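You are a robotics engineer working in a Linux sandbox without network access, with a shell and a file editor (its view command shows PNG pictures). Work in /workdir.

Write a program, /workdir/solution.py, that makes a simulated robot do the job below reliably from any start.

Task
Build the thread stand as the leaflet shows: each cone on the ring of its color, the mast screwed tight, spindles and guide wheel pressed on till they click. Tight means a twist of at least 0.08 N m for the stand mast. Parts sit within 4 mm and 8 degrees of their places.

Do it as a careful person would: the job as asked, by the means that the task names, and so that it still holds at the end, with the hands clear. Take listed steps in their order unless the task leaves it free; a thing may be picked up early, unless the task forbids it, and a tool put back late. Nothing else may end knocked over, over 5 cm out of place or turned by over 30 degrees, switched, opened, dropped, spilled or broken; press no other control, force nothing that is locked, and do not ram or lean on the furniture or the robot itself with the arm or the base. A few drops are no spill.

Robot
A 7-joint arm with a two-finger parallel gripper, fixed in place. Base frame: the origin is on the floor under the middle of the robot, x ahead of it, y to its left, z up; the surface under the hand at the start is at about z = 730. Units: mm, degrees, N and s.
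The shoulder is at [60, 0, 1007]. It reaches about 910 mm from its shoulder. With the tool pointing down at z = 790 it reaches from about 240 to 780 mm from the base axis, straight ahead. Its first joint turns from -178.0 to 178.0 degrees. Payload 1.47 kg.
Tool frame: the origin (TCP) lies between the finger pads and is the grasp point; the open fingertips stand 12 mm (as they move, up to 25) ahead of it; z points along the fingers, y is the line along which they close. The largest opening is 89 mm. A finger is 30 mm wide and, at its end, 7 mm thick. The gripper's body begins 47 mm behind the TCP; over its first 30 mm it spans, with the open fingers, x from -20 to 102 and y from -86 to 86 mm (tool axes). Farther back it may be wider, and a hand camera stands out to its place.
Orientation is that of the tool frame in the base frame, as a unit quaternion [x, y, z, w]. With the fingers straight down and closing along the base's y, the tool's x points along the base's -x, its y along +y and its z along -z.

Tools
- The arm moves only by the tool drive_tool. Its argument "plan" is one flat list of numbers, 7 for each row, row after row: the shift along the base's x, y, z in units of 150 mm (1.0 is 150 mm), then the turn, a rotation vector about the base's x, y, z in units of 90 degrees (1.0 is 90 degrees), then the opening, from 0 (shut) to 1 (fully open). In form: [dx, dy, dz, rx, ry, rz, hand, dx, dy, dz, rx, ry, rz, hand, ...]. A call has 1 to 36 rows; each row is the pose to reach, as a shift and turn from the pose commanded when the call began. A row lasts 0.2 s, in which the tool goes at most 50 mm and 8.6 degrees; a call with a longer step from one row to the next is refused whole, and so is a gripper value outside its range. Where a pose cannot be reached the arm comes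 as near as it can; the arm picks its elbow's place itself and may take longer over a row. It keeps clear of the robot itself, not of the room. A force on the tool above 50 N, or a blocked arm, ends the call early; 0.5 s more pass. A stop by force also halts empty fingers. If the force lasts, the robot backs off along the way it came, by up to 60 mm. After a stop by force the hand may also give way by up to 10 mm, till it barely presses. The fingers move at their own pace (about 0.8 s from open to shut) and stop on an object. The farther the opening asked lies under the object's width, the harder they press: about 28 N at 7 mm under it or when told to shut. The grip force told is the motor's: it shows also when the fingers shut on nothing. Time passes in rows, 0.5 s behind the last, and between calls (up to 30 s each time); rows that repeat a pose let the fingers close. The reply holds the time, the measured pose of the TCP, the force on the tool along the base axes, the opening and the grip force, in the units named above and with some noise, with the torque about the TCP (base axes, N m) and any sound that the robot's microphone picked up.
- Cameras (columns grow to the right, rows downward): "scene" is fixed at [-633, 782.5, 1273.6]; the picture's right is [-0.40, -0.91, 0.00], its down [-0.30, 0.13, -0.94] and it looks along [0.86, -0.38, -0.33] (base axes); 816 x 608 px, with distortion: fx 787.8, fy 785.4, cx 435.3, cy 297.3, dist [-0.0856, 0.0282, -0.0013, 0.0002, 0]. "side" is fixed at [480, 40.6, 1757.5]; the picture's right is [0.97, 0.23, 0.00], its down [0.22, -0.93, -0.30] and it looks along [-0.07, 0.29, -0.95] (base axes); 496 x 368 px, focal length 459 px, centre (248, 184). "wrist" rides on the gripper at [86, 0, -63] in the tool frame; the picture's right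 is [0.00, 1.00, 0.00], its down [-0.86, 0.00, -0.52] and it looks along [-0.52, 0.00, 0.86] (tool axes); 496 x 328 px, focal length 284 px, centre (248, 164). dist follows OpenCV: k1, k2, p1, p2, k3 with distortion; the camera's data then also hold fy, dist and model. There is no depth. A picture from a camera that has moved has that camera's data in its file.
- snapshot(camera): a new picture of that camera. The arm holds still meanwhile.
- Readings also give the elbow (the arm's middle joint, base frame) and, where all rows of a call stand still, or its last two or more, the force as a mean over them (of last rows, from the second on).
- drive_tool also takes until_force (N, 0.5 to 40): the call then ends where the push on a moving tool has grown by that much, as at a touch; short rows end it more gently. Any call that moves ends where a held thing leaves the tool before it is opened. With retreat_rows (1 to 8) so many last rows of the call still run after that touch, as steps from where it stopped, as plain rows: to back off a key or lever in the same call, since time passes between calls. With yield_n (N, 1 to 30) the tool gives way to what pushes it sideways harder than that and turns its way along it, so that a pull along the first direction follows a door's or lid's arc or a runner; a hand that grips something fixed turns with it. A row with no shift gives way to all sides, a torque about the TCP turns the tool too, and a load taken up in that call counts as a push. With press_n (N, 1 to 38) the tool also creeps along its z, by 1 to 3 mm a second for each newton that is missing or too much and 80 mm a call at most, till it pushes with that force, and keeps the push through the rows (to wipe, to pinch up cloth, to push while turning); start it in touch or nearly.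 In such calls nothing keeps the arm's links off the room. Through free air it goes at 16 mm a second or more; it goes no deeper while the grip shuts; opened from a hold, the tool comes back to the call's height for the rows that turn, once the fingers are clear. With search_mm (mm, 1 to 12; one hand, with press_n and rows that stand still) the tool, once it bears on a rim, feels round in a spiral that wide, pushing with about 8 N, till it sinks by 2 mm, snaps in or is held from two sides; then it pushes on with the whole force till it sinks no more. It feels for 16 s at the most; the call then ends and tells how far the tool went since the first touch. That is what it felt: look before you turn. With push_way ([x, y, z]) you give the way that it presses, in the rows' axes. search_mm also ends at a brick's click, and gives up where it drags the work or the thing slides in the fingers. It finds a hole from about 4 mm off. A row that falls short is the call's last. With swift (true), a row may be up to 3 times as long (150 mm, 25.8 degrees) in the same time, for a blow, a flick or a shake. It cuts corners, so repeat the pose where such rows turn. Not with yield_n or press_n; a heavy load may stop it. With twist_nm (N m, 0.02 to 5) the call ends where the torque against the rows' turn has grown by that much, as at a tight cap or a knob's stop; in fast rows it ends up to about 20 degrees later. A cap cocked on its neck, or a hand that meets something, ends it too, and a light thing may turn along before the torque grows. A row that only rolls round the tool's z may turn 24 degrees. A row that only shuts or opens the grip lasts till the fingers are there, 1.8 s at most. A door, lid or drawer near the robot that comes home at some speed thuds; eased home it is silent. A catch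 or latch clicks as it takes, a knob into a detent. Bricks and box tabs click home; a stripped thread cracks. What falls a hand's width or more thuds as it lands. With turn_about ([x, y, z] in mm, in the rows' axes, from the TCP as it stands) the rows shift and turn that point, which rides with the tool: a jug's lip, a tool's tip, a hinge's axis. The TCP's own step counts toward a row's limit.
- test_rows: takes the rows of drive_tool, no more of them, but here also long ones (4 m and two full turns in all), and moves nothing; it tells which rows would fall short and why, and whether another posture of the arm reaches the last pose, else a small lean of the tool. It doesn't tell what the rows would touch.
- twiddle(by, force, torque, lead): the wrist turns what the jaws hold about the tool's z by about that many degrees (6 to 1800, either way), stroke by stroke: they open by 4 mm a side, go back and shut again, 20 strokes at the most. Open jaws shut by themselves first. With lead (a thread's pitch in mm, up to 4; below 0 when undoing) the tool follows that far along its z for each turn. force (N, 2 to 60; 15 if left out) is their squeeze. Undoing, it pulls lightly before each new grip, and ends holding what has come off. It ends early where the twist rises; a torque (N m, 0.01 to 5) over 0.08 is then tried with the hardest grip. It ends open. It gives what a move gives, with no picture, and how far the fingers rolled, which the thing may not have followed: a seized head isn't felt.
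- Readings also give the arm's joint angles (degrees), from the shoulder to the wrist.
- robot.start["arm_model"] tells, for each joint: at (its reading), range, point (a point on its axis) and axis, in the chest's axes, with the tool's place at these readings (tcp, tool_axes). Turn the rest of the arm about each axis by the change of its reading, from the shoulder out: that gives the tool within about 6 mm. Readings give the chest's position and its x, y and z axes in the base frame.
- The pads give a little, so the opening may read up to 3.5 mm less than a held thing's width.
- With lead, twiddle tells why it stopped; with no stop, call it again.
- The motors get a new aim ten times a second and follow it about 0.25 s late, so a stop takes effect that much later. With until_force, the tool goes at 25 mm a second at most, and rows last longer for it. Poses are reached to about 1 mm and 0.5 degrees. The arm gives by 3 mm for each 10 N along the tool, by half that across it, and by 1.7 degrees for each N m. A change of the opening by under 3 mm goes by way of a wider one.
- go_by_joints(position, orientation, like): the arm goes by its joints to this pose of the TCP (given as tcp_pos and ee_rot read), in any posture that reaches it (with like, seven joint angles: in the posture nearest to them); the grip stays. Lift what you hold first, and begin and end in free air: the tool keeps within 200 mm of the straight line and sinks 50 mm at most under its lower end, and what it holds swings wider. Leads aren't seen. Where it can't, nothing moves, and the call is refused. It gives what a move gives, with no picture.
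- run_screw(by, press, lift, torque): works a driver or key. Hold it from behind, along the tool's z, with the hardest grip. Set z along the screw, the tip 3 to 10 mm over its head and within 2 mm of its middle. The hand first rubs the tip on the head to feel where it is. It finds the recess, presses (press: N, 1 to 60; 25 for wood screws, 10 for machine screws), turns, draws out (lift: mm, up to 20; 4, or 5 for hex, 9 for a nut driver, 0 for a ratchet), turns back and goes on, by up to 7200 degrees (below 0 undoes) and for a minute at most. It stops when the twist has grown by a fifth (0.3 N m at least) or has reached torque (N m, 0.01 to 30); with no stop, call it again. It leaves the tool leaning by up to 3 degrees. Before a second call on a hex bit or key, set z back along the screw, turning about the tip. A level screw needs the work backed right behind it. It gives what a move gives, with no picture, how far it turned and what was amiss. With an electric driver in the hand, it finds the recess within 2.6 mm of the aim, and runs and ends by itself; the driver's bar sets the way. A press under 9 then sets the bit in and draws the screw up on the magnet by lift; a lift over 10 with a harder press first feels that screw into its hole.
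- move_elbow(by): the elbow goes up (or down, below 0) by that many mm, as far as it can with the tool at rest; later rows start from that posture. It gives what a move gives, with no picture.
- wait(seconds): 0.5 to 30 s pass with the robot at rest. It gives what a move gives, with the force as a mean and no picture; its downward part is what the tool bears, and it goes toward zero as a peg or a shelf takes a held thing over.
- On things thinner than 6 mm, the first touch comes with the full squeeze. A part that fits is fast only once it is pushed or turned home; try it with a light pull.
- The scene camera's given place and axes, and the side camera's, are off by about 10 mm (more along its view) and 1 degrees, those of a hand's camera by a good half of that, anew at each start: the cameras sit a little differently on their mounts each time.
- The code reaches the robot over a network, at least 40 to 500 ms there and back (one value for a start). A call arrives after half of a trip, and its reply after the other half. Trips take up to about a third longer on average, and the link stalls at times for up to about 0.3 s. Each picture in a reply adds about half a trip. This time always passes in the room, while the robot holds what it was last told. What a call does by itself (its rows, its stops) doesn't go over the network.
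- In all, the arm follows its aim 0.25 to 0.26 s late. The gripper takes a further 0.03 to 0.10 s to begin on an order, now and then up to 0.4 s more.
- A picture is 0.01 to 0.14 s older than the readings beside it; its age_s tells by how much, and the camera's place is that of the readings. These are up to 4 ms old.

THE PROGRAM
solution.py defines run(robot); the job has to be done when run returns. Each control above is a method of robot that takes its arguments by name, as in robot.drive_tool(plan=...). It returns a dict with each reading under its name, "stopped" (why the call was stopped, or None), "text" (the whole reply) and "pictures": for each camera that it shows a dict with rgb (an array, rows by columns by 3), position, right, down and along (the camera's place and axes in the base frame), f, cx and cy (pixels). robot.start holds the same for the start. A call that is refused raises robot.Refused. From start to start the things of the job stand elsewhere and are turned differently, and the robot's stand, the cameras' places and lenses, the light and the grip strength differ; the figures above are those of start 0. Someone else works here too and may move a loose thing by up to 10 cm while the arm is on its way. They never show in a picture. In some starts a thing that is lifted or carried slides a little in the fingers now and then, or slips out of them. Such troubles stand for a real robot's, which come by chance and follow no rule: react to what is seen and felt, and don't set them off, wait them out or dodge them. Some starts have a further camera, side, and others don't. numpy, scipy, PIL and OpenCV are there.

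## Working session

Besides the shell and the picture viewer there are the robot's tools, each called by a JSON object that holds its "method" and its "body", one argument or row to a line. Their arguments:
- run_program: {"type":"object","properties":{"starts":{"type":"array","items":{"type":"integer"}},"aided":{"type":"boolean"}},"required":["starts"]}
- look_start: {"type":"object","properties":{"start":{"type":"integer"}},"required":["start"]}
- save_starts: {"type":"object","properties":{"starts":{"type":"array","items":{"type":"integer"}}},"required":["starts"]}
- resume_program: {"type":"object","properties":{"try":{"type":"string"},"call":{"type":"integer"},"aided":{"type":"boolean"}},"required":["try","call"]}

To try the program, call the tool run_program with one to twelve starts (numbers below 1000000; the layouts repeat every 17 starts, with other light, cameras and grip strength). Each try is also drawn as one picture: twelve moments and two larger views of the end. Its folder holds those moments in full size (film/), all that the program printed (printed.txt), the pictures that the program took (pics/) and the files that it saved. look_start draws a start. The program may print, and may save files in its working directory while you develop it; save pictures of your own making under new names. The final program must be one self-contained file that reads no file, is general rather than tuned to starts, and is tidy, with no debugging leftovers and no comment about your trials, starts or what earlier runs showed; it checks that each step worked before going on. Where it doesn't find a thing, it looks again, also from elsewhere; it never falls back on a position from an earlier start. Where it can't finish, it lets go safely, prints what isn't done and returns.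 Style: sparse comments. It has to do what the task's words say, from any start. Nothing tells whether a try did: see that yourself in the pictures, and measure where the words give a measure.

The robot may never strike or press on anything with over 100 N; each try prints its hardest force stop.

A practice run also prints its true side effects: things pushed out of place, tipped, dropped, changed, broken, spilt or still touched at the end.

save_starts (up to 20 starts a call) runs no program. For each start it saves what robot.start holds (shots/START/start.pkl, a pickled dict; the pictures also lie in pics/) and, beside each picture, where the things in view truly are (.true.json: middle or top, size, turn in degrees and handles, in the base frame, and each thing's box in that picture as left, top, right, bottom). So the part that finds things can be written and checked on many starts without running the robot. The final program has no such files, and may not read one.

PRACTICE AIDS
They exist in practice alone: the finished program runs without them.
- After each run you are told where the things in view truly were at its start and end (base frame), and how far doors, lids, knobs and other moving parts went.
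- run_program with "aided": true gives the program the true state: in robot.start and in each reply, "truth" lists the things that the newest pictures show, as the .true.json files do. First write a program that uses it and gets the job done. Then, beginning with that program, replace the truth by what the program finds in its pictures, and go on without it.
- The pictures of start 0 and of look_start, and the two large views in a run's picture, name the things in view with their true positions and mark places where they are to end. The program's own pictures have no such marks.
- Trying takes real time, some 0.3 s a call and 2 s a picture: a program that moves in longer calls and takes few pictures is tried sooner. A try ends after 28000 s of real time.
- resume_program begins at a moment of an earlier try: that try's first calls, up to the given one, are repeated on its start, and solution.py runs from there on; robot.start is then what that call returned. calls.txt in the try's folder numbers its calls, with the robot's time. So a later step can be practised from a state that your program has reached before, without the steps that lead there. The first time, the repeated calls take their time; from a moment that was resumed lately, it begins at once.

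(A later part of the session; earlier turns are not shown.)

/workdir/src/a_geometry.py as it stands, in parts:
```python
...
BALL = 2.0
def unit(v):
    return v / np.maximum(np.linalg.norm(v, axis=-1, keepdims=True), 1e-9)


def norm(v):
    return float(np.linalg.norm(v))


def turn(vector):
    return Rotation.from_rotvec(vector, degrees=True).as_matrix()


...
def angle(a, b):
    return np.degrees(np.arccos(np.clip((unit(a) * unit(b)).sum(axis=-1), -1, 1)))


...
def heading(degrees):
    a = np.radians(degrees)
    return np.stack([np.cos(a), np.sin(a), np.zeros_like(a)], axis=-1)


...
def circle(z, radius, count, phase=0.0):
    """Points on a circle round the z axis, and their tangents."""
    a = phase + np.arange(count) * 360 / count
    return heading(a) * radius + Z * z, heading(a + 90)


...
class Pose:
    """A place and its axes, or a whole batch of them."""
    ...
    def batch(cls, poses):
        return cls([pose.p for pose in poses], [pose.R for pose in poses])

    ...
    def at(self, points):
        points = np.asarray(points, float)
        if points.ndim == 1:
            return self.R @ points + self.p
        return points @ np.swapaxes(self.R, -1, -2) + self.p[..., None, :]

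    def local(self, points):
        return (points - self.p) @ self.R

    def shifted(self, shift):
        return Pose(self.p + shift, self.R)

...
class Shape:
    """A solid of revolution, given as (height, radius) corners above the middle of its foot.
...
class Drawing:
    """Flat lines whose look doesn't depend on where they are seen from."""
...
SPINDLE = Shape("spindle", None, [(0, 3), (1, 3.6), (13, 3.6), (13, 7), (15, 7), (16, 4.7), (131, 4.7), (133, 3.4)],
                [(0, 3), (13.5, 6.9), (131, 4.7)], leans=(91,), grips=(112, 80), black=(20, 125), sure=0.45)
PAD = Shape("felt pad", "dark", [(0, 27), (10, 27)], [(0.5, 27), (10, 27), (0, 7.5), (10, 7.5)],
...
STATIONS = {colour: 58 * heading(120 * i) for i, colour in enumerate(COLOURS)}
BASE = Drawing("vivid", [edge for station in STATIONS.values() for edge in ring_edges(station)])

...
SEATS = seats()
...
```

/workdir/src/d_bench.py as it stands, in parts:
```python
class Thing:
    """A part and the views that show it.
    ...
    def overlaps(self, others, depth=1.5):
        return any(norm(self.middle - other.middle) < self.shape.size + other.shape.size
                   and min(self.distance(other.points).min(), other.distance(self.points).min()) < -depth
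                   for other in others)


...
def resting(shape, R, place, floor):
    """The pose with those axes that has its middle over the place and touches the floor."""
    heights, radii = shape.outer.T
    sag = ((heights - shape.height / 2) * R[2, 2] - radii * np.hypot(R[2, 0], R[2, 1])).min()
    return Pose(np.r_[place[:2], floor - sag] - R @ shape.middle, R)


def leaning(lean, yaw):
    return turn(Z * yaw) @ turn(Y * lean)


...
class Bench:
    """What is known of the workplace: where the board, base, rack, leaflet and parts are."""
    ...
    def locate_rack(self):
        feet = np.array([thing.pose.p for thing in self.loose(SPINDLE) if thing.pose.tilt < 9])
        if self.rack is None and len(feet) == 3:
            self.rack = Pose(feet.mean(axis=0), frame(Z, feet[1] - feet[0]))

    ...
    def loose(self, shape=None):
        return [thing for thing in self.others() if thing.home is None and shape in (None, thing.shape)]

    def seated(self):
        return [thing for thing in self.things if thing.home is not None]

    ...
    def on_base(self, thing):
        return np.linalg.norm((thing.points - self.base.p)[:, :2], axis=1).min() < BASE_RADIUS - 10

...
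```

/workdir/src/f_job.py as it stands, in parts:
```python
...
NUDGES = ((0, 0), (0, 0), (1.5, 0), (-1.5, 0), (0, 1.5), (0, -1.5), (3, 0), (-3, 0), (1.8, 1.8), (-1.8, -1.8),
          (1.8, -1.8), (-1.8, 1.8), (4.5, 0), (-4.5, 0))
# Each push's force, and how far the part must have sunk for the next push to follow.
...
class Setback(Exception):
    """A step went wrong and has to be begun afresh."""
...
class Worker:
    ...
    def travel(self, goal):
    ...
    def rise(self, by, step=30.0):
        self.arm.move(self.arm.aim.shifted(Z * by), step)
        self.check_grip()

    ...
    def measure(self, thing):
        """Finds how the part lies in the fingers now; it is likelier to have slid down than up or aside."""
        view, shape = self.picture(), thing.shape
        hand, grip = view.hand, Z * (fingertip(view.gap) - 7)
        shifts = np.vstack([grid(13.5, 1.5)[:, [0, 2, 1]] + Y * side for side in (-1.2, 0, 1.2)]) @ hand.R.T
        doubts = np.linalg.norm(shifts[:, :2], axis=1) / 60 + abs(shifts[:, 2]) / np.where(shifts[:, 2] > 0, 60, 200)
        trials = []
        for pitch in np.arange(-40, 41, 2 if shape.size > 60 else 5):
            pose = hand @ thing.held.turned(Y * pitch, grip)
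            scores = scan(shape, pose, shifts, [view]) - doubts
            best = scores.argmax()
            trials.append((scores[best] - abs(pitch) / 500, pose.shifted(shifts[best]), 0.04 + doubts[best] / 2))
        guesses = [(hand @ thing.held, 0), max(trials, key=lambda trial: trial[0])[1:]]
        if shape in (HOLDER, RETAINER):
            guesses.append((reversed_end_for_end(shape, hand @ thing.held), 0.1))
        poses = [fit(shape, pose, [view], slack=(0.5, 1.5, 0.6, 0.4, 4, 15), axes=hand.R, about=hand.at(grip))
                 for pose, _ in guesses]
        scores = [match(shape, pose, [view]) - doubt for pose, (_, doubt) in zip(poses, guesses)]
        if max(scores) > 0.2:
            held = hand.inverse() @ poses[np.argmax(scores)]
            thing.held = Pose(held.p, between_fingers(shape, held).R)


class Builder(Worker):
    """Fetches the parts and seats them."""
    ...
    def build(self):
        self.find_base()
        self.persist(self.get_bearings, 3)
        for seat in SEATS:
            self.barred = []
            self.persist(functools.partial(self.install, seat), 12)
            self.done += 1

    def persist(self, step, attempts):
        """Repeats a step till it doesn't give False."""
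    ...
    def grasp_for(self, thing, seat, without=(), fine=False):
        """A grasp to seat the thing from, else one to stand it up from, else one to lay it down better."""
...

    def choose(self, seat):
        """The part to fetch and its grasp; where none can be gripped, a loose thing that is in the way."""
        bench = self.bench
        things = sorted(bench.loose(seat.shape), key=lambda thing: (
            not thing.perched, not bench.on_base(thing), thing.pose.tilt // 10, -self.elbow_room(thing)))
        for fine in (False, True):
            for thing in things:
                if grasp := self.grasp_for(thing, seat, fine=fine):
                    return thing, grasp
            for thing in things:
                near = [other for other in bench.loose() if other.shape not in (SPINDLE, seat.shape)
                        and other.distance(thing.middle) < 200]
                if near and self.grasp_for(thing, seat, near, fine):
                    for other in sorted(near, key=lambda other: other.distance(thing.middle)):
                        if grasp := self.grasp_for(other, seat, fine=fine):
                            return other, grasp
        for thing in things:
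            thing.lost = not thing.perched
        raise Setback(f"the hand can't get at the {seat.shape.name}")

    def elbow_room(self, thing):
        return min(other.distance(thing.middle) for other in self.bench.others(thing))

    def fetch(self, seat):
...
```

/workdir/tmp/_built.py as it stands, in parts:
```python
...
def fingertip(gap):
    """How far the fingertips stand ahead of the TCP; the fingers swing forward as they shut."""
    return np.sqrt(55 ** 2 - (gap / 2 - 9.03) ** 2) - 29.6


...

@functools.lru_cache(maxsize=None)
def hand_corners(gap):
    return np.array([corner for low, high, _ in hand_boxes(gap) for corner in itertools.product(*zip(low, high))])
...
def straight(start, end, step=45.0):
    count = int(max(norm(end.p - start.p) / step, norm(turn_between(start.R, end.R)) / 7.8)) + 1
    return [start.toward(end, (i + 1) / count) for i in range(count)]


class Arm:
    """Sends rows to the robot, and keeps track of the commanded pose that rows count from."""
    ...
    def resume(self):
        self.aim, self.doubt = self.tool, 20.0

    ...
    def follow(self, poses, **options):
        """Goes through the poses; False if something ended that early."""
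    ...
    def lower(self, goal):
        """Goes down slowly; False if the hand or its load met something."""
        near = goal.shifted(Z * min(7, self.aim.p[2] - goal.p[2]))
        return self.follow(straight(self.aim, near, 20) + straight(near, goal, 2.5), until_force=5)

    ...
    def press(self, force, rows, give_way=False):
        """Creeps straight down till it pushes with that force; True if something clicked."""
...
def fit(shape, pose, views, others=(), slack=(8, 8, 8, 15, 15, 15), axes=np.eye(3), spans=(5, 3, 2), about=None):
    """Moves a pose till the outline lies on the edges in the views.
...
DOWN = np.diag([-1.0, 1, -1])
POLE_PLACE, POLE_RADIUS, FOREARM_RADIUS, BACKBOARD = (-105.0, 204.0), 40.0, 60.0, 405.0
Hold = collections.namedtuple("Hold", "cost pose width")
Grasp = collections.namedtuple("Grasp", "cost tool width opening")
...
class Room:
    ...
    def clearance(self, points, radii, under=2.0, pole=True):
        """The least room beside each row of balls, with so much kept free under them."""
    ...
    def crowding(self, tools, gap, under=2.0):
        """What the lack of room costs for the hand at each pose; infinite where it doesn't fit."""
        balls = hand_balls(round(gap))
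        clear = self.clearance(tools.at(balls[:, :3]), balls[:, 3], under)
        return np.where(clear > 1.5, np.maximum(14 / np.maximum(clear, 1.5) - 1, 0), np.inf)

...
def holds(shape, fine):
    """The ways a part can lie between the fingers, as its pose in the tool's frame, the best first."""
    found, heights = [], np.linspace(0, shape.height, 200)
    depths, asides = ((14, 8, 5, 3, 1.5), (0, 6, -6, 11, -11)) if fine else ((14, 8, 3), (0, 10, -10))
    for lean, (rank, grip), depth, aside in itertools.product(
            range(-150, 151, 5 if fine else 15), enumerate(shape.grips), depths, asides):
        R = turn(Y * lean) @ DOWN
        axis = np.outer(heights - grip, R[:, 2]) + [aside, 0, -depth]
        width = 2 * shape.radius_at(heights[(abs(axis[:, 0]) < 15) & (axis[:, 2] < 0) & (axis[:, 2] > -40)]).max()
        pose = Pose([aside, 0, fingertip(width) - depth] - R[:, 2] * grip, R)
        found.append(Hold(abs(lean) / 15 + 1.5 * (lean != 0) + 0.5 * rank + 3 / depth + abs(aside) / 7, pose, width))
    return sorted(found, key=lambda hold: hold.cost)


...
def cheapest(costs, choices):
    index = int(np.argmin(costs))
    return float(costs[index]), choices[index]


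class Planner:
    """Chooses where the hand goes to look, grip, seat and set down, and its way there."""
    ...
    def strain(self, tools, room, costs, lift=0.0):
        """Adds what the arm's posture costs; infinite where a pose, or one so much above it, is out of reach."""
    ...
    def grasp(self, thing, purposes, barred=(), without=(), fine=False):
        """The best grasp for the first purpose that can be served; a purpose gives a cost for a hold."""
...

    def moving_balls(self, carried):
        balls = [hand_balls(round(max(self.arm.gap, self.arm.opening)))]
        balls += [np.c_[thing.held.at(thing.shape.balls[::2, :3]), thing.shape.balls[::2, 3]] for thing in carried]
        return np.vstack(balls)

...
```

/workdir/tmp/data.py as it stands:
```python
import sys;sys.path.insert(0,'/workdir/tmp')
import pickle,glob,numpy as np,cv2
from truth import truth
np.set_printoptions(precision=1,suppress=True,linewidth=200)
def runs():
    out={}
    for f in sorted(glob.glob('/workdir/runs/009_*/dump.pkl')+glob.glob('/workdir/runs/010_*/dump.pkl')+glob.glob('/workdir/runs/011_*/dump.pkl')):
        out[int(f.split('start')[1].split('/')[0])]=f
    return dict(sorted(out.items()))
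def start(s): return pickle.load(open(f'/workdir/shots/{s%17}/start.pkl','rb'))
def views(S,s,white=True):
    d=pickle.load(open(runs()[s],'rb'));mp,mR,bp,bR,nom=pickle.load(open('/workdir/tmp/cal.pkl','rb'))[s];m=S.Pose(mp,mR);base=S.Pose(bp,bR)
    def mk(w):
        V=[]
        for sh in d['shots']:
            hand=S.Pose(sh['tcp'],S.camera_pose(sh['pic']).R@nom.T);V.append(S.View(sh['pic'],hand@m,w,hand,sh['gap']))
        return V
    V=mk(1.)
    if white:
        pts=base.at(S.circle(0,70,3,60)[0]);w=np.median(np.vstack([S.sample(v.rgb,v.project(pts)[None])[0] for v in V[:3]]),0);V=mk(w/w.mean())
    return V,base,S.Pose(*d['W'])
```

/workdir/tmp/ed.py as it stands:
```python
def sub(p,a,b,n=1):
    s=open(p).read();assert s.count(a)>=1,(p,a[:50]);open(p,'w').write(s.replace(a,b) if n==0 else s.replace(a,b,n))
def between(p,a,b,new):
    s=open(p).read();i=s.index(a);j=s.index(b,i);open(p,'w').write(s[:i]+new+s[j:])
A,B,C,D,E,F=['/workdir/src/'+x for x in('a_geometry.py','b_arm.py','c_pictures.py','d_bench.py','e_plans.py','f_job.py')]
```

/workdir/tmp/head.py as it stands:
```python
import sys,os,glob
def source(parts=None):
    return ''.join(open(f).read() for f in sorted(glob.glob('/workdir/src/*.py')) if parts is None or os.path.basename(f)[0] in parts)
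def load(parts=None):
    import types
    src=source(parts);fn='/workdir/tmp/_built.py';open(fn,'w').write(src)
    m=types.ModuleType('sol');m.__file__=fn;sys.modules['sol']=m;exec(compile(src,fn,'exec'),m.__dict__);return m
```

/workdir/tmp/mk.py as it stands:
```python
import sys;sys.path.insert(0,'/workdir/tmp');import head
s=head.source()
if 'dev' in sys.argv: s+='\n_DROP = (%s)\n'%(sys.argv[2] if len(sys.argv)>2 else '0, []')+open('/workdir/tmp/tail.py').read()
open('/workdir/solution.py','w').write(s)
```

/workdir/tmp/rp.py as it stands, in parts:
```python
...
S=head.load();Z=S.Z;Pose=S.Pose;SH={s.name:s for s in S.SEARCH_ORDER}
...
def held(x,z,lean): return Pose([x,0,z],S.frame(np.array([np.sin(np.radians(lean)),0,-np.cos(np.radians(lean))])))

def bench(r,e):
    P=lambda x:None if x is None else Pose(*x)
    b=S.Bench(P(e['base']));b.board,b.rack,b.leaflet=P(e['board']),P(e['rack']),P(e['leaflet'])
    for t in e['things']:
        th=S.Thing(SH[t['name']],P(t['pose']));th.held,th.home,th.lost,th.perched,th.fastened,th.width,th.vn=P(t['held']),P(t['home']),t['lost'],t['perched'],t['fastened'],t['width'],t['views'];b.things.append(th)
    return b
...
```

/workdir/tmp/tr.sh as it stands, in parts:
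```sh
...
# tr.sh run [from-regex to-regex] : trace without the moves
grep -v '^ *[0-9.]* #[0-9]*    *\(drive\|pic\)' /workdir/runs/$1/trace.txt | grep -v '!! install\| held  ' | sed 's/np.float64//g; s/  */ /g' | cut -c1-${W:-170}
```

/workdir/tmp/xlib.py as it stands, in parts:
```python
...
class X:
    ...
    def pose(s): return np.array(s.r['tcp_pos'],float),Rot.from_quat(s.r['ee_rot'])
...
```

```bash
cd /workdir/tmp && cat > t28.py <<'EOF'
# graspability of strays on the base
from rp import *
import time,types
L=pickle.load(open('layouts.pkl','rb'))
def setup(lay,done):
    b=S.Builder.__new__(S.Builder);st=pickle.load(open('/workdir/shots/%d/start.pkl'%lay,'rb'))
    b.arm=S.Arm(types.SimpleNamespace(start={**st,'stopped':None,'text':''}));b.barred=[];b.carried=[];b.base_moved=b.watching=False;b.done=done
    B=b.bench=S.Bench(Pose(*L[lay]['base']));B.leaflet=Pose(*L[lay]['leaflet']);B.things=[S.Thing(SH[n],Pose(p,R)) for n,p,R in L[lay]['things']];B.locate_rack()
    for seat in S.SEATS[:done]:
        t=B.loose(seat.shape)[0];t.home=seat.home;t.pose=B.base@seat.home
    b.planner=S.Planner(b.arm,B);b.planner.ceiling=-99;return b
def stray(b,rng):
    B=b.bench;sh=S.SEATS[b.done].shape;t=B.loose(sh)[0];fixed=B.seated()+[S.Thing(S.Shape('stud',None,[(0,9),(17,9)],[],(),()),B.base)]
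    for k in range(3000):
        p=B.base.p+S.heading(rng.uniform(0,360))*92*np.sqrt(rng.uniform())
        lean=rng.choice({'felt pad':[0,0,20],'cone holder':[95,95,95,0],'retainer':[0,180,90],'spindle':[91],'mast':[89]}.get(sh.name,[98]))
        for up in (0,10) if b.done>3 else (0,):
            t.pose=S.resting(sh,S.leaning(lean,rng.uniform(0,360)),p,B.base.p[2]+up)
            if not t.overlaps(fixed,0.5) and (up==0 or any(f.shape is S.PAD and S.norm((f.pose.p-p)[:2])<26 for f in fixed)): return t
if __name__=='__main__':
    rng=np.random.default_rng(1)
    for done in map(int,sys.argv[1:]):
        out=[]
        for k in range(14):
            b=setup(int(rng.integers(17)),done);t=stray(b,rng);seat=S.SEATS[done];t0=time.process_time()
            g=b.grasp_for(t,seat);kind='c'
            if not g: g=b.grasp_for(t,seat,fine=True);kind='f'
            out.append('%s r%d t%d %.0fs'%(kind if g else 'NONE',S.norm((t.middle-b.bench.base.p)[:2]),t.pose.tilt,time.process_time()-t0))
        print(done,seat.shape.name,' | '.join(out),flush=True)
EOF
export OMP_NUM_THREADS=1 OPENBLAS_NUM_THREADS=1; (timeout 560 python3 t28.py 1 2 3 5 6 > o1.txt &  timeout 560 python3 t28.py 8 9 11 12 14 > o2.txt; wait); cat o1.txt o2.txt
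```

```text
1 spindle c r68 t91 1s | c r67 t91 1s | f r61 t91 3s | c r41 t91 1s | f r64 t91 5s | c r78 t91 1s | f r90 t91 3s | c r88 t91 1s | c r22 t91 2s | c r70 t91 1s | c r65 t91 1s | c r26 t91 1s | c r63 t91 1s | c r73 t91 1s
2 spindle c r42 t91 1s | f r90 t91 4s | f r75 t91 5s | c r86 t91 1s | f r42 t91 4s | c r51 t91 1s | c r29 t91 1s | c r78 t91 1s | c r73 t91 1s | c r67 t91 1s | NONE r46 t91 3s | c r80 t91 1s | c r59 t91 1s | c r70 t91 1s
3 felt pad c r61 t19 2s | c r69 t0 2s | c r80 t19 3s | c r65 t0 1s | NONE r33 t19 7s | c r80 t19 8s | f r58 t19 8s | c r78 t19 4s | c r84 t0 2s | c r76 t0 2s | c r89 t19 6s | c r90 t19 5s | NONE r42 t0 6s | c r91 t0 1s
5 felt pad c r82 t19 2s | c r81 t19 5s | NONE r67 t0 5s | c r77 t19 4s | c r90 t0 2s | f r57 t0 10s | f r79 t19 11s | c r81 t0 2s | c r73 t19 2s | c r72 t19 1s | c r74 t0 2s | c r40 t19 1s | c r63 t0 1s | f r82 t19 14s
6 cone holder NONE r50 t95 8s | c r89 t95 6s | c r77 t95 2s | c r72 t95 2s | c r91 t95 1s | c r65 t95 2s | c r82 t95 2s | c r36 t0 2s | f r68 t95 5s | c r78 t95 3s | c r77 t0 3s | f r85 t95 8s | c r59 t0 4s | NONE r78 t95 4s
8 cone holder NONE r34 t95 4s | c r83 t95 3s | f r79 t95 7s | c r41 t95 1s | c r91 t95 7s | c r72 t95 4s | c r86 t95 2s | c r73 t95 1s | f r42 t95 8s | NONE r35 t95 4s | c r70 t0 6s | f r83 t95 5s | c r60 t0 10s | c r90 t0 2s
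9 blue cone c r84 t98 4s | c r82 t98 3s | c r83 t98 6s | c r87 t98 5s | c r64 t98 8s | c r56 t98 2s | c r90 t98 2s | c r68 t98 5s | c r77 t98 6s | c r85 t98 1s | c r90 t98 8s | f r80 t98 6s | c r81 t98 3s | c r76 t98 8s
11 gold cone c r91 t98 2s | c r83 t98 2s | NONE r54 t98 8s | c r87 t98 2s | c r87 t98 5s | c r82 t98 3s | c r81 t98 4s | f r82 t98 7s | c r81 t98 2s | f r62 t98 9s | c r85 t98 2s | NONE r70 t98 7s | f r74 t98 8s | c r87 t98 1s
12 retainer f r61 t0 4s | c r68 t89 1s | c r89 t180 3s | NONE r62 t89 4s | f r77 t0 4s | NONE r44 t89 4s | f r87 t180 4s | NONE r45 t180 4s | f r79 t0 3s | c r91 t180 3s | NONE r78 t89 4s | f r77 t0 2s | f r86 t0 4s | f r90 t0 5s
14 retainer NONE r43 t180 4s | NONE r50 t0 4s | NONE r41 t180 4s | NONE r36 t89 4s | NONE r42 t0 4s | NONE r75 t89 5s | f r67 t180 7s | f r81 t89 6s | NONE r81 t89 4s | NONE r53 t180 4s | NONE r22 t89 4s | NONE r60 t180 4s | NONE r44 t180 6s | NONE r27 t89 4s
```

```bash
cd /workdir && for r in runs/01[3-8]*; do awk -v r=$r '/==== install/{p=($NF=="spindle"||$NF=="mast"); on=0} p&&/picked/{on=($NF>10||$NF<-10)} p&&on&&/picked|measured|held  |confirm [TF]|press<|DROPPED/{print r, $0}' $r/trace.txt; done | sed 's/np.float64//g; s/  */ /g; s/runs.//' | cut -c1-190 | head -70
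```

```text
017_start36 650.7 #351 picked mast cost 3.9 width 24.4 gap 24.8 tool tilt 14 [-42.8 0.0 170.1] lean 15.1
017_start36 654.2 #353 held [-42.8 0.0 170.1] lean 15.1
017_start36 654.2 #354 measured [-43.4 0.5 169.8] lean 15.3
017_start36 661.9 #358 drive 10 {'press_n': 5} press<push<enter<deliver [510.0, 442.8, 945.3] F [-1.7, -1.0, 4.3] gap 24.8 J3 -19 J7 65 
017_start36 678.0 #367 confirm False lift 5.4 lost False
018_start40 441.7 #181 picked spindle cost 16.3 width 9.4 gap 10.0 tool tilt 45 [-102.4 0.0 21.8] lean 90.2
018_start40 448.2 #183 held [-102.4 0.0 21.8] lean 90.2
018_start40 448.2 #184 measured [-102.3 -0.1 25.5] lean 88.1
018_start40 457.8 #190 drive 10 {'press_n': 8} press<push<enter<deliver [366.7, 407.1, 865.4] F [-1.4, -1.9, 8.0] gap 10.0 J3 52 J7 -131 
018_start40 459.9 #191 held [-102.3 -0.1 25.5] lean 88.1
018_start40 459.9 #192 measured [-102.4 -0.1 25.4] lean 88.1
018_start40 465.1 #194 drive 10 {'press_n': 8} press<push<enter<deliver [367.5, 406.9, 865.4] F [0.2, -1.5, 8.2] gap 10.0 J3 52 J7 -131 
018_start40 467.2 #195 held [-102.4 -0.1 25.4] lean 88.1
018_start40 467.2 #196 measured [-102.4 -0.1 25.1] lean 88.2
018_start40 475.8 #201 drive 10 {'press_n': 8} press<push<enter<deliver [367.8, 405.7, 865.5] F [0.1, -1.6, 8.0] gap 10.0 J3 53 J7 -131 
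018_start40 477.9 #202 held [-102.4 -0.1 25.1] lean 88.2
018_start40 477.9 #203 measured [-102.5 -0.1 24.8] lean 88.4
018_start40 483.1 #205 drive 10 {'press_n': 8} press<push<enter<deliver [367.0, 405.6, 852.4] F [1.2, -4.8, 7.9] gap 10.0 J3 52 J7 -132 ['heard: snap']
018_start40 485.0 #206 drive 5 {'press_n': 12} press<push<enter<deliver [367.0, 405.5, 852.3] F [0.3, -2.8, 11.5] gap 10.0 J3 52 J7 -132 
018_start40 488.3 #209 confirm True lift -0.5 lost False
018_start44 259.8 #141 picked spindle cost 13.9 width 9.4 gap 10.1 tool tilt 15 [-67.7 0.0 43.9] lean 75.0
018_start44 277.0 #152 confirm False lift 0.2 lost True
018_start44 313.9 #168 picked spindle cost 11.9 width 9.4 gap 9.9 tool tilt 0 [-112.5 -0.0 21.6] lean 90.0
018_start44 318.8 #170 held [-112.5 -0.0 21.6] lean 90.0
018_start44 318.8 #171 measured [-112.0 0.1 31.3] lean 85.8
018_start44 320.8 #173 held [-112.0 0.1 31.3] lean 85.8
018_start44 320.8 #174 measured [-112.2 0.4 30.1] lean 86.4
018_start44 327.1 #178 drive 10 {'press_n': 8} press<push<enter<deliver [509.0, 334.4, 874.9] F [-0.3, -0.5, 7.8] gap 9.9 J3 38 J7 -125 
018_start44 328.9 #179 held [-112.2 0.4 30.1] lean 86.4
018_start44 328.9 #180 measured [-111.9 0.4 33.2] lean 84.8
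018_start44 334.9 #184 drive 10 {'press_n': 8} press<push<enter<deliver [508.3, 334.9, 875.1] F [-0.6, -1.1, 8.0] gap 9.8 J3 38 J7 -124 
018_start44 336.7 #185 held [-111.9 0.4 33.2] lean 84.8
018_start44 336.7 #186 measured [-112.0 0.3 32.7] lean 85.0
018_start44 342.1 #189 drive 10 {'press_n': 8} press<push<enter<deliver [509.7, 333.7, 874.9] F [-1.0, 0.3, 9.3] gap 9.9 J3 38 J7 -124 
018_start44 343.9 #190 held [-112.0 0.3 32.7] lean 85.0
018_start44 343.9 #191 measured [-112.2 0.2 31.4] lean 85.6
018_start44 351.5 #197 drive 10 {'press_n': 8} press<push<enter<deliver [507.5, 335.5, 874.9] F [-0.2, 0.1, 6.5] gap 9.8 J3 38 J7 -124 
018_start44 353.4 #198 held [-112.2 0.2 31.4] lean 85.6
018_start44 353.4 #199 measured [-112.4 0.2 30.1] lean 86.2
018_start44 358.6 #202 drive 10 {'press_n': 8} press<push<enter<deliver [510.4, 335.4, 874.8] F [-0.4, -1.5, 7.8] gap 10.1 J3 38 J7 -124 
018_start44 360.4 #203 held [-112.4 0.2 30.1] lean 86.2
018_start44 360.4 #204 measured [-112.4 0.2 29.8] lean 86.4
018_start44 365.6 #207 drive 10 {'press_n': 8} press<push<enter<deliver [506.8, 333.1, 874.4] F [-0.1, -1.2, 7.8] gap 10.0 J3 39 J7 -125 
018_start44 367.4 #208 held [-112.4 0.2 29.8] lean 86.4
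018_start44 367.4 #209 measured [-112.5 0.2 29.4] lean 86.5
018_start44 374.3 #214 drive 10 {'press_n': 8} press<push<enter<deliver [510.3, 333.0, 874.5] F [-0.3, -0.8, 8.9] gap 9.9 J3 39 J7 -124 
018_start44 376.1 #215 held [-112.5 0.2 29.4] lean 86.5
018_start44 376.1 #216 measured [-111.4 1.0 39.3] lean 82.3
018_start44 382.0 #220 drive 10 {'press_n': 8} press<push<enter<deliver [506.6, 335.5, 875.6] F [-0.3, -0.8, 9.1] gap 10.1 J3 39 J7 -124 
018_start44 383.8 #221 held [-111.4 1.0 39.3] lean 82.3
018_start44 383.8 #222 measured [-111.7 1.0 37.9] lean 82.9
018_start44 391.4 #228 drive 10 {'press_n': 8} press<push<enter<deliver [511.4, 333.7, 875.4] F [-1.0, 0.2, 7.6] gap 10.2 J3 39 J7 -124 
018_start44 393.3 #229 held [-111.7 1.0 37.9] lean 82.9
018_start44 393.3 #230 measured [-111.9 0.9 36.8] lean 83.5
018_start44 397.8 #232 drive 10 {'press_n': 8} press<push<enter<deliver [506.0, 334.2, 875.2] F [-0.8, 0.7, 7.3] gap 9.6 J3 39 J7 -124 
018_start44 399.6 #233 held [-111.9 0.9 36.8] lean 83.5
018_start44 399.6 #234 measured [-112.2 0.6 35.5] lean 84.1
018_start44 405.7 #238 drive 10 {'press_n': 8} press<push<enter<deliver [509.1, 330.5, 875.2] F [0.4, -0.8, 8.2] gap 10.1 J3 39 J7 -124 
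018_start44 407.4 #239 held [-112.2 0.6 35.5] lean 84.1
018_start44 407.4 #240 measured [-112.2 0.8 35.5] lean 84.1
018_start44 414.2 #245 drive 10 {'press_n': 8} press<push<enter<deliver [509.1, 336.5, 875.1] F [-1.0, -0.2, 6.1] gap 10.2 J3 40 J7 -124 
018_start44 416.0 #246 held [-112.2 0.8 35.5] lean 84.1
018_start44 416.0 #247 measured [-112.4 0.5 34.4] lean 84.6
018_start44 420.4 #249 drive 10 {'press_n': 8} press<push<enter<deliver [511.5, 331.7, 875.4] F [0.2, -0.6, 7.8] gap 9.7 J3 40 J7 -123 
018_start44 422.1 #250 held [-112.4 0.5 34.4] lean 84.6
018_start44 422.1 #251 measured [-112.4 0.6 34.0] lean 84.8
018_start44 428.2 #255 drive 10 {'press_n': 8} press<push<enter<deliver [505.6, 337.0, 875.0] F [0.4, 0.0, 9.2] gap 10.0 J3 40 J7 -124 
018_start44 430.0 #256 held [-112.4 0.6 34.0] lean 84.8
018_start44 430.0 #257 measured [-112.6 0.6 33.3] lean 85.1
018_start44 998.1 #685 picked spindle cost 11.3 width 9.4 gap 9.7 tool tilt 31 [96.8 0.0 77.8] lean -60.1awk: fatal: cannot open file `runs/014_start22/trace.txt' for reading: No such file or directory
awk: fatal: cannot open file `runs/015_start22/trace.txt' for reading: No such file or directory
```

```bash
cd /workdir/tmp && cat > e2.py <<'EOF'
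from ed import *
sub(B,'''@functools.lru_cache(maxsize=None)
def hand_corners''','''def pitch_shows(shape, held):
    """The hand camera looks along the gap, so it tells a held rod's pitch only if it sees the rod's foot."""
    return shape.size < 60 or -38 < np.degrees(np.arctan2(held.p[0] - 86, held.p[2] + 63)) < -3


@functools.lru_cache(maxsize=None)
def hand_corners''')
sub(E,'''        found.append(Hold(abs(lean) / 15 + 1.5 * (lean != 0) + 0.5 * rank + 3 / depth + abs(aside) / 7, pose, width))
''','''        cost = abs(lean) / 15 + 1.5 * (lean != 0) + 0.5 * rank + 3 / depth + abs(aside) / 7
        found.append(Hold(cost + (0 if pitch_shows(shape, pose) else 5), pose, width))
''')
sub(E,'''        for thing in things:
            points = bench.board.local(thing.points)
            np.maximum.at''','''        for points in [bench.base.at(STUD)] + [thing.points for thing in things]:
            points = bench.board.local(points)
            np.maximum.at''')
sub(A,'''BASE = Drawing("vivid"''','''STUD = circle(15, 6, 12)[0]
BASE = Drawing("vivid"''')
sub(F,'''        trials = []
        for pitch in np.arange(-40, 41, 2 if shape.size > 60 else 5):
''','''        trials, pitch_free = [], pitch_shows(shape, thing.held)
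        for pitch in np.arange(-40, 41, 2 if shape.size > 60 else 5) if pitch_free else [0]:
''')
sub(F,'''        poses = [fit(shape, pose, [view], slack=(0.5, 1.5, 0.6, 0.4, 4, 15), axes=hand.R, about=hand.at(grip))
                 for pose, _ in guesses]
''','''        slack = (0.5, 1.5, 0.6, 0.4, 4 if pitch_free else 0.01, 15)
        poses = [fit(shape, pose, [view], slack=slack, axes=hand.R, about=hand.at(grip)) for pose, _ in guesses]
''')
sub(F,"(4.5, 0), (-4.5, 0))","(4.5, 0), (-4.5, 0), (6, 0), (-6, 0), (7.5, 0), (-7.5, 0))")
sub(A,"leans=(91,), grips=(112, 80)","leans=(91,), grips=(112, 80, 55)")
sub(E,'''    def moving_balls(self''','''    def dragging(self, thing):
        """Where the shut fingertips can press on a thing, and the shift that takes it to more room."""
        room, points = self.room(thing), thing.points
        tops = points[points[:, 2] > points[:, 2].max() - 1]
        shifts = heading(np.arange(0, 360, 15)) * DRAG
        paths = points + Z * 2.5 + (np.arange(1, 6)[:, None, None] / 5 * shifts)[:, :, None]
        merits = np.minimum(room.clearance(paths, BALL, under=0), 3).sum(axis=0)
        merits += np.minimum(room.clearance(paths[-1], BALL, under=0), 60) / 4
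        if self.bench.on_base(thing):
            merits += np.linalg.norm((thing.middle + shifts - self.bench.base.p)[:, :2], axis=1) / 4
        tools = []
        for tilt, way, roll in itertools.product((0, 15, 30, 45, 60), range(0, 360, 15), (0, 90, 180, 270)):
            R = leaning(tilt, way) @ turn(Z * roll) @ DOWN
            corners = np.array([[x, y, fingertip(0)] for x in (-15, 15) for y in (-7, 7)]) @ R.T
            edge = corners[corners[:, 2] < corners[:, 2].min() + 0.1].mean(axis=0)
            tools.append(Pose(tops.mean(axis=0) + Z * BALL - edge, R))
        tools = Pose.batch(tools)
        costs = self.strain(tools, room, room.crowding(tools, 0), lift=40)
        tools, costs = tools[np.isfinite(costs)], costs[np.isfinite(costs)]
        for shift in shifts[np.argsort(-merits)[:6]] if len(costs) else ():
            along = costs + sum(room.crowding(tools.shifted(shift * share), 0) for share in (0.3, 0.6, 1))
            cost, tool = cheapest(self.strain(tools.shifted(shift), room, along), tools)
            if np.isfinite(cost):
                return tool, shift
        return None

    def moving_balls(self''')
sub(E,'''Hold = collections''','''DRAG = 40.0
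Hold = collections''')
between(F,"    def choose(self, seat)","        for fine in (False, True):",'''    def choose(self, seat):
        """The part to fetch and its grasp. What has fallen on the base comes first, and so does what is in the way."""
        bench = self.bench
        fallen = [thing for thing in bench.loose() if bench.on_base(thing) and not thing.perched]
        things = sorted(fallen or bench.loose(seat.shape),
                        key=lambda thing: (not thing.perched, thing.pose.tilt // 10, -self.elbow_room(thing)))
''')
sub(F,'''        for thing in things:
            thing.lost = not thing.perched
        raise Setback(f"the hand can't get at the {seat.shape.name}")
''','''        for thing in things:
            thing.lost = not thing.perched
            if thing.lost and (way := self.planner.dragging(thing)):
                self.drag(thing, *way)
                break
        raise Setback(f"the fingers can't get round the {things[0].shape.name}")

    def drag(self, thing, tool, shift):
        """Draws a thing along under the shut fingertips."""
        self.arm.opening = 0
        self.travel(tool.shifted(Z * 40))
        self.arm.lower(tool.shifted(Z * 2))
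        self.arm.press(3, rows=6)
        self.arm.follow(straight(self.arm.aim, self.arm.aim.shifted(shift), 4), press_n=3, push_way=[0, 0, -1])
        self.arm.resume()
        self.rise(40, step=10)
''')
sub(F,"self.persist(functools.partial(self.install, seat), 12)","self.persist(functools.partial(self.install, seat), 15)")
EOF
python3 e2.py && cat > t29.py <<'EOF'
from t28 import *
rng=np.random.default_rng(1)
for done in map(int,sys.argv[1:]):
    out=[]
    for k in range(14):
        b=setup(int(rng.integers(17)),done);t=stray(b,rng);seat=S.SEATS[done];t0=time.process_time()
        r0=S.norm((t.middle-b.bench.base.p)[:2]);w=b.planner.dragging(t)
        out.append('r%d t%d '%(r0,t.pose.tilt)+('->%d tilt %d'%(S.norm((t.middle+w[1]-b.bench.base.p)[:2]),S.angle(w[0].axis,-Z)) if w else 'NONE')+' %.0fs'%(time.process_time()-t0))
    print(done,seat.shape.name,' | '.join(out),flush=True)
EOF
export OMP_NUM_THREADS=1 OPENBLAS_NUM_THREADS=1; (timeout 560 python3 t29.py 2 3 5 6 > o1.txt 2>&1 &  timeout 560 python3 t29.py 8 11 12 14 > o2.txt 2>&1; wait); cat o1.txt o2.txt
```

```text
2 spindle r68 t91 ->108 tilt 0 1s | r67 t91 ->99 tilt 14 1s | r61 t91 ->101 tilt 0 1s | r41 t91 ->80 tilt 14 1s | r64 t91 ->103 tilt 0 1s | r78 t91 ->115 tilt 29 1s | r90 t91 ->97 tilt 45 1s | r62 t91 ->91 tilt 0 1s | r70 t91 ->108 tilt 14 1s | r81 t91 ->119 tilt 0 1s | r26 t91 ->60 tilt 14 1s | r84 t91 ->121 tilt 14 1s | r82 t91 ->120 tilt 0 1s | r70 t91 ->102 tilt 0 1s
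3 felt pad r83 t19 ->115 tilt 59 1s | r80 t0 ->119 tilt 29 1s | r83 t19 ->123 tilt 14 0s | r76 t0 ->99 tilt 29 1s | r47 t0 ->79 tilt 59 0s | r56 t0 ->96 tilt 45 0s | r45 t0 ->79 tilt 59 1s | r80 t0 ->104 tilt 29 1s | r61 t19 ->99 tilt 59 1s | r69 t0 ->99 tilt 29 1s | r80 t19 ->112 tilt 45 1s | r65 t0 ->103 tilt 45 0s | r33 t19 ->70 tilt 45 0s | r80 t19 ->120 tilt 14 1s
5 felt pad r58 t19 NONE 0s | r78 t19 ->115 tilt 14 1s | r84 t0 ->122 tilt 29 0s | r76 t0 ->108 tilt 14 1s | r89 t19 ->129 tilt 14 1s | r79 t19 ->118 tilt 14 0s | r80 t0 ->113 tilt 29 0s | r63 t19 NONE 0s | r57 t19 ->92 tilt 45 0s | r61 t19 ->98 tilt 29 1s | r75 t0 ->114 tilt 59 0s | r82 t19 NONE 0s | r76 t19 ->113 tilt 14 1s | r68 t19 ->96 tilt 14 1s
6 cone holder r90 t95 ->129 tilt 0 1s | r57 t0 NONE 1s | r89 t95 ->127 tilt 14 1s | r55 t95 ->92 tilt 59 1s | r82 t95 ->121 tilt 29 1s | r79 t0 ->110 tilt 14 1s | r81 t0 ->120 tilt 14 1s | r50 t95 ->90 tilt 45 0s | r40 t95 ->79 tilt 59 0s | r46 t95 ->85 tilt 45 0s | r62 t0 ->101 tilt 59 0s | r90 t95 ->117 tilt 59 1s | r54 t95 NONE 0s | r67 t95 ->106 tilt 45 0s
8 cone holder r34 t95 NONE 1s | r83 t95 ->123 tilt 0 1s | r79 t95 ->119 tilt 0 1s | r41 t95 NONE 0s | r91 t95 ->128 tilt 0 1s | r72 t95 ->108 tilt 0 1s | r86 t95 ->124 tilt 29 1s | r73 t95 ->113 tilt 14 1s | r42 t95 ->82 tilt 14 1s | r35 t95 ->75 tilt 14 1s | r70 t0 ->110 tilt 59 1s | r83 t95 ->123 tilt 14 1s | r60 t0 ->98 tilt 0 1s | r90 t0 ->129 tilt 0 1s
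11 gold cone r84 t98 ->124 tilt 0 1s | r79 t98 ->112 tilt 14 1s | r87 t98 ->126 tilt 0 1s | r67 t98 ->107 tilt 14 1s | r66 t98 ->105 tilt 0 1s | r85 t98 ->122 tilt 0 1s | r91 t98 ->131 tilt 0 1s | r84 t98 ->122 tilt 0 1s | r66 t98 ->105 tilt 14 1s | r90 t98 ->129 tilt 0 1s | r78 t98 ->117 tilt 0 1s | r86 t98 ->124 tilt 0 1s | r81 t98 ->119 tilt 14 1s | r82 t98 ->120 tilt 14 1s
12 retainer r47 t0 NONE 0s | r85 t0 NONE 0s | r90 t180 ->129 tilt 14 1s | r90 t180 ->128 tilt 45 0s | r75 t0 ->110 tilt 59 0s | r65 t0 NONE 0s | r90 t89 ->129 tilt 29 0s | r30 t180 ->70 tilt 29 0s | r65 t89 NONE 0s | r86 t89 ->125 tilt 29 1s | r40 t89 ->80 tilt 29 0s | r20 t89 NONE 0s | r85 t180 NONE 0s | r50 t89 ->78 tilt 59 0s
14 retainer r68 t89 ->107 tilt 45 1s | r44 t180 ->84 tilt 59 1s | r42 t180 ->79 tilt 59 1s | r21 t180 NONE 0s | r65 t89 ->105 tilt 14 1s | r91 t180 ->130 tilt 29 1s | r72 t89 ->111 tilt 14 1s | r62 t89 ->102 tilt 29 1s | r49 t180 NONE 0s | r91 t89 ->129 tilt 14 0s | r61 t0 ->101 tilt 45 0s | r68 t89 ->107 tilt 14 0s | r89 t180 ->127 tilt 29 0s | r62 t89 ->101 tilt 59 0s
```

```bash
cd /workdir/tmp && cat > e3.py <<'EOF'
from ed import *
between(E,"    def dragging(self, thing)","    def moving_balls",'''    def dragging(self, thing):
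        """Where the shut fingertips can press on a thing, and a shift that takes it to more room."""
        room, points = self.room(thing), thing.points
        top = points[points[:, 2] > points[:, 2].max() - 1].mean(axis=0) + Z * BALL
        ways = heading(np.arange(0, 360, 15))
        paths = points + Z * 2.5 + (np.arange(8, 41, 8)[:, None, None] * ways)[:, :, None]
        free = room.clearance(paths, BALL, under=0)
        merits = np.minimum(free, 3).sum(axis=0) + np.minimum(free[-1], 60) / 4
        merits += 10 * self.bench.on_base(thing) * ways @ unit(thing.middle - self.bench.base.p)
        R = np.array([leaning(tilt, way) @ turn(Z * roll) @ DOWN
                      for tilt, way, roll in itertools.product(range(0, 61, 15), range(0, 360, 15), range(0, 360, 90))])
        edges = R @ (np.sign(-R[:, 2].round(3)) * [15, 7, 0] + Z * fingertip(0))[..., None]
        for spot in [top, *(top + circle(0, thing.shape.radius * 0.6, 6)[0])]:
            tools = Pose(spot - edges[..., 0], R)
            costs = self.strain(tools, room, room.crowding(tools, 0), lift=40)
            tools, costs = tools[np.isfinite(costs)], costs[np.isfinite(costs)]
            for length, way in itertools.product((40, 22) if len(costs) else (), ways[np.argsort(-merits)[:5]]):
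                along = costs + sum(room.crowding(tools.shifted(way * length * share), 0) for share in (0.3, 0.6, 1))
                cost, tool = cheapest(self.strain(tools.shifted(way * length), room, along), tools)
                if np.isfinite(cost):
                    return tool, way * length
        return None

''')
sub(E,"DRAG = 40.0\n","")
EOF
python3 e3.py; export OMP_NUM_THREADS=1 OPENBLAS_NUM_THREADS=1; (timeout 560 python3 t29.py 2 3 5 6 > o1.txt 2>&1 &  timeout 560 python3 t29.py 8 11 12 14 > o2.txt 2>&1; wait); cat o1.txt o2.txt | tr '|' '\n' | grep -c NONE;  grep -h "^1[24]" o2.txt
```

```text
2
12 retainer r47 t0 ->86 tilt 59 1s | r85 t0 ->123 tilt 45 1s | r90 t180 ->129 tilt 14 1s | r90 t180 ->130 tilt 45 0s | r75 t0 ->110 tilt 59 0s | r65 t0 ->104 tilt 29 1s | r90 t89 ->129 tilt 29 0s | r30 t180 ->70 tilt 29 0s | r65 t89 ->105 tilt 14 1s | r86 t89 ->125 tilt 29 0s | r40 t89 ->80 tilt 29 0s | r20 t89 NONE 1s | r85 t180 ->123 tilt 29 1s | r50 t89 ->78 tilt 59 0s
14 retainer r68 t89 ->107 tilt 45 0s | r44 t180 ->84 tilt 59 1s | r42 t180 ->79 tilt 59 0s | r21 t180 NONE 1s | r65 t89 ->105 tilt 14 1s | r91 t180 ->130 tilt 29 1s | r72 t89 ->112 tilt 14 1s | r62 t89 ->102 tilt 29 1s | r49 t180 ->88 tilt 59 1s | r91 t89 ->131 tilt 14 1s | r61 t0 ->101 tilt 45 1s | r68 t89 ->107 tilt 14 1s | r89 t180 ->127 tilt 29 1s | r62 t89 ->101 tilt 59 1s
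```

```bash
cd /workdir/tmp && export OMP_NUM_THREADS=1 OPENBLAS_NUM_THREADS=1; (timeout 570 python3 mock.py 1 --slips 2 5 9 14 > o1.txt 2>&1 &  timeout 570 python3 mock.py 4 --slips 3 12 17 19 21 --moves 6 > o2.txt 2>&1; wait); cat o1.txt o2.txt | cut -c1-200
```

```text
--- layout 1
   [mock 94s] slipped spindle 91.0
Trying again: the spindle slipped out of the fingers.
   [mock 182s] slipped felt pad 0.0
Trying again: the felt pad slipped out of the fingers.
   [mock 284s] slipped cone holder 95.0
Trying again: the cone holder slipped out of the fingers.
   [mock 433s] slipped green cone 98.00000000000001
Trying again: the green cone slipped out of the fingers.
=== layout 1 seated 17 in order True sim 765s calls 323 pics 87 real 132s
--- layout 4
   [mock 3s] J7 -176
   [mock 120s] slipped spindle 91.0
Trying again: the spindle slipped out of the fingers.
   [mock 222s] moved felt pad
Trying again: the felt pad isn't where it was.
   [mock 343s] set down cone holder 95 fall -0.3
   [mock 395s] slipped blue cone 98.00000000000001
Trying again: the blue cone slipped out of the fingers.
   [mock 532s] slipped retainer 89.99999999999999
Trying again: the retainer slipped out of the fingers.
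Trying again: the retainer slipped out of the fingers.
   [mock 661s] slipped mast 89.00000000000001
Trying again: the mast slipped out of the fingers.
=== layout 4 seated 17 in order True sim 904s calls 382 pics 103 real 176s
```

```bash
cd /workdir && python3 tmp/mk.py dev "0.3, range(0,17)"
```

```text
(no output)
```

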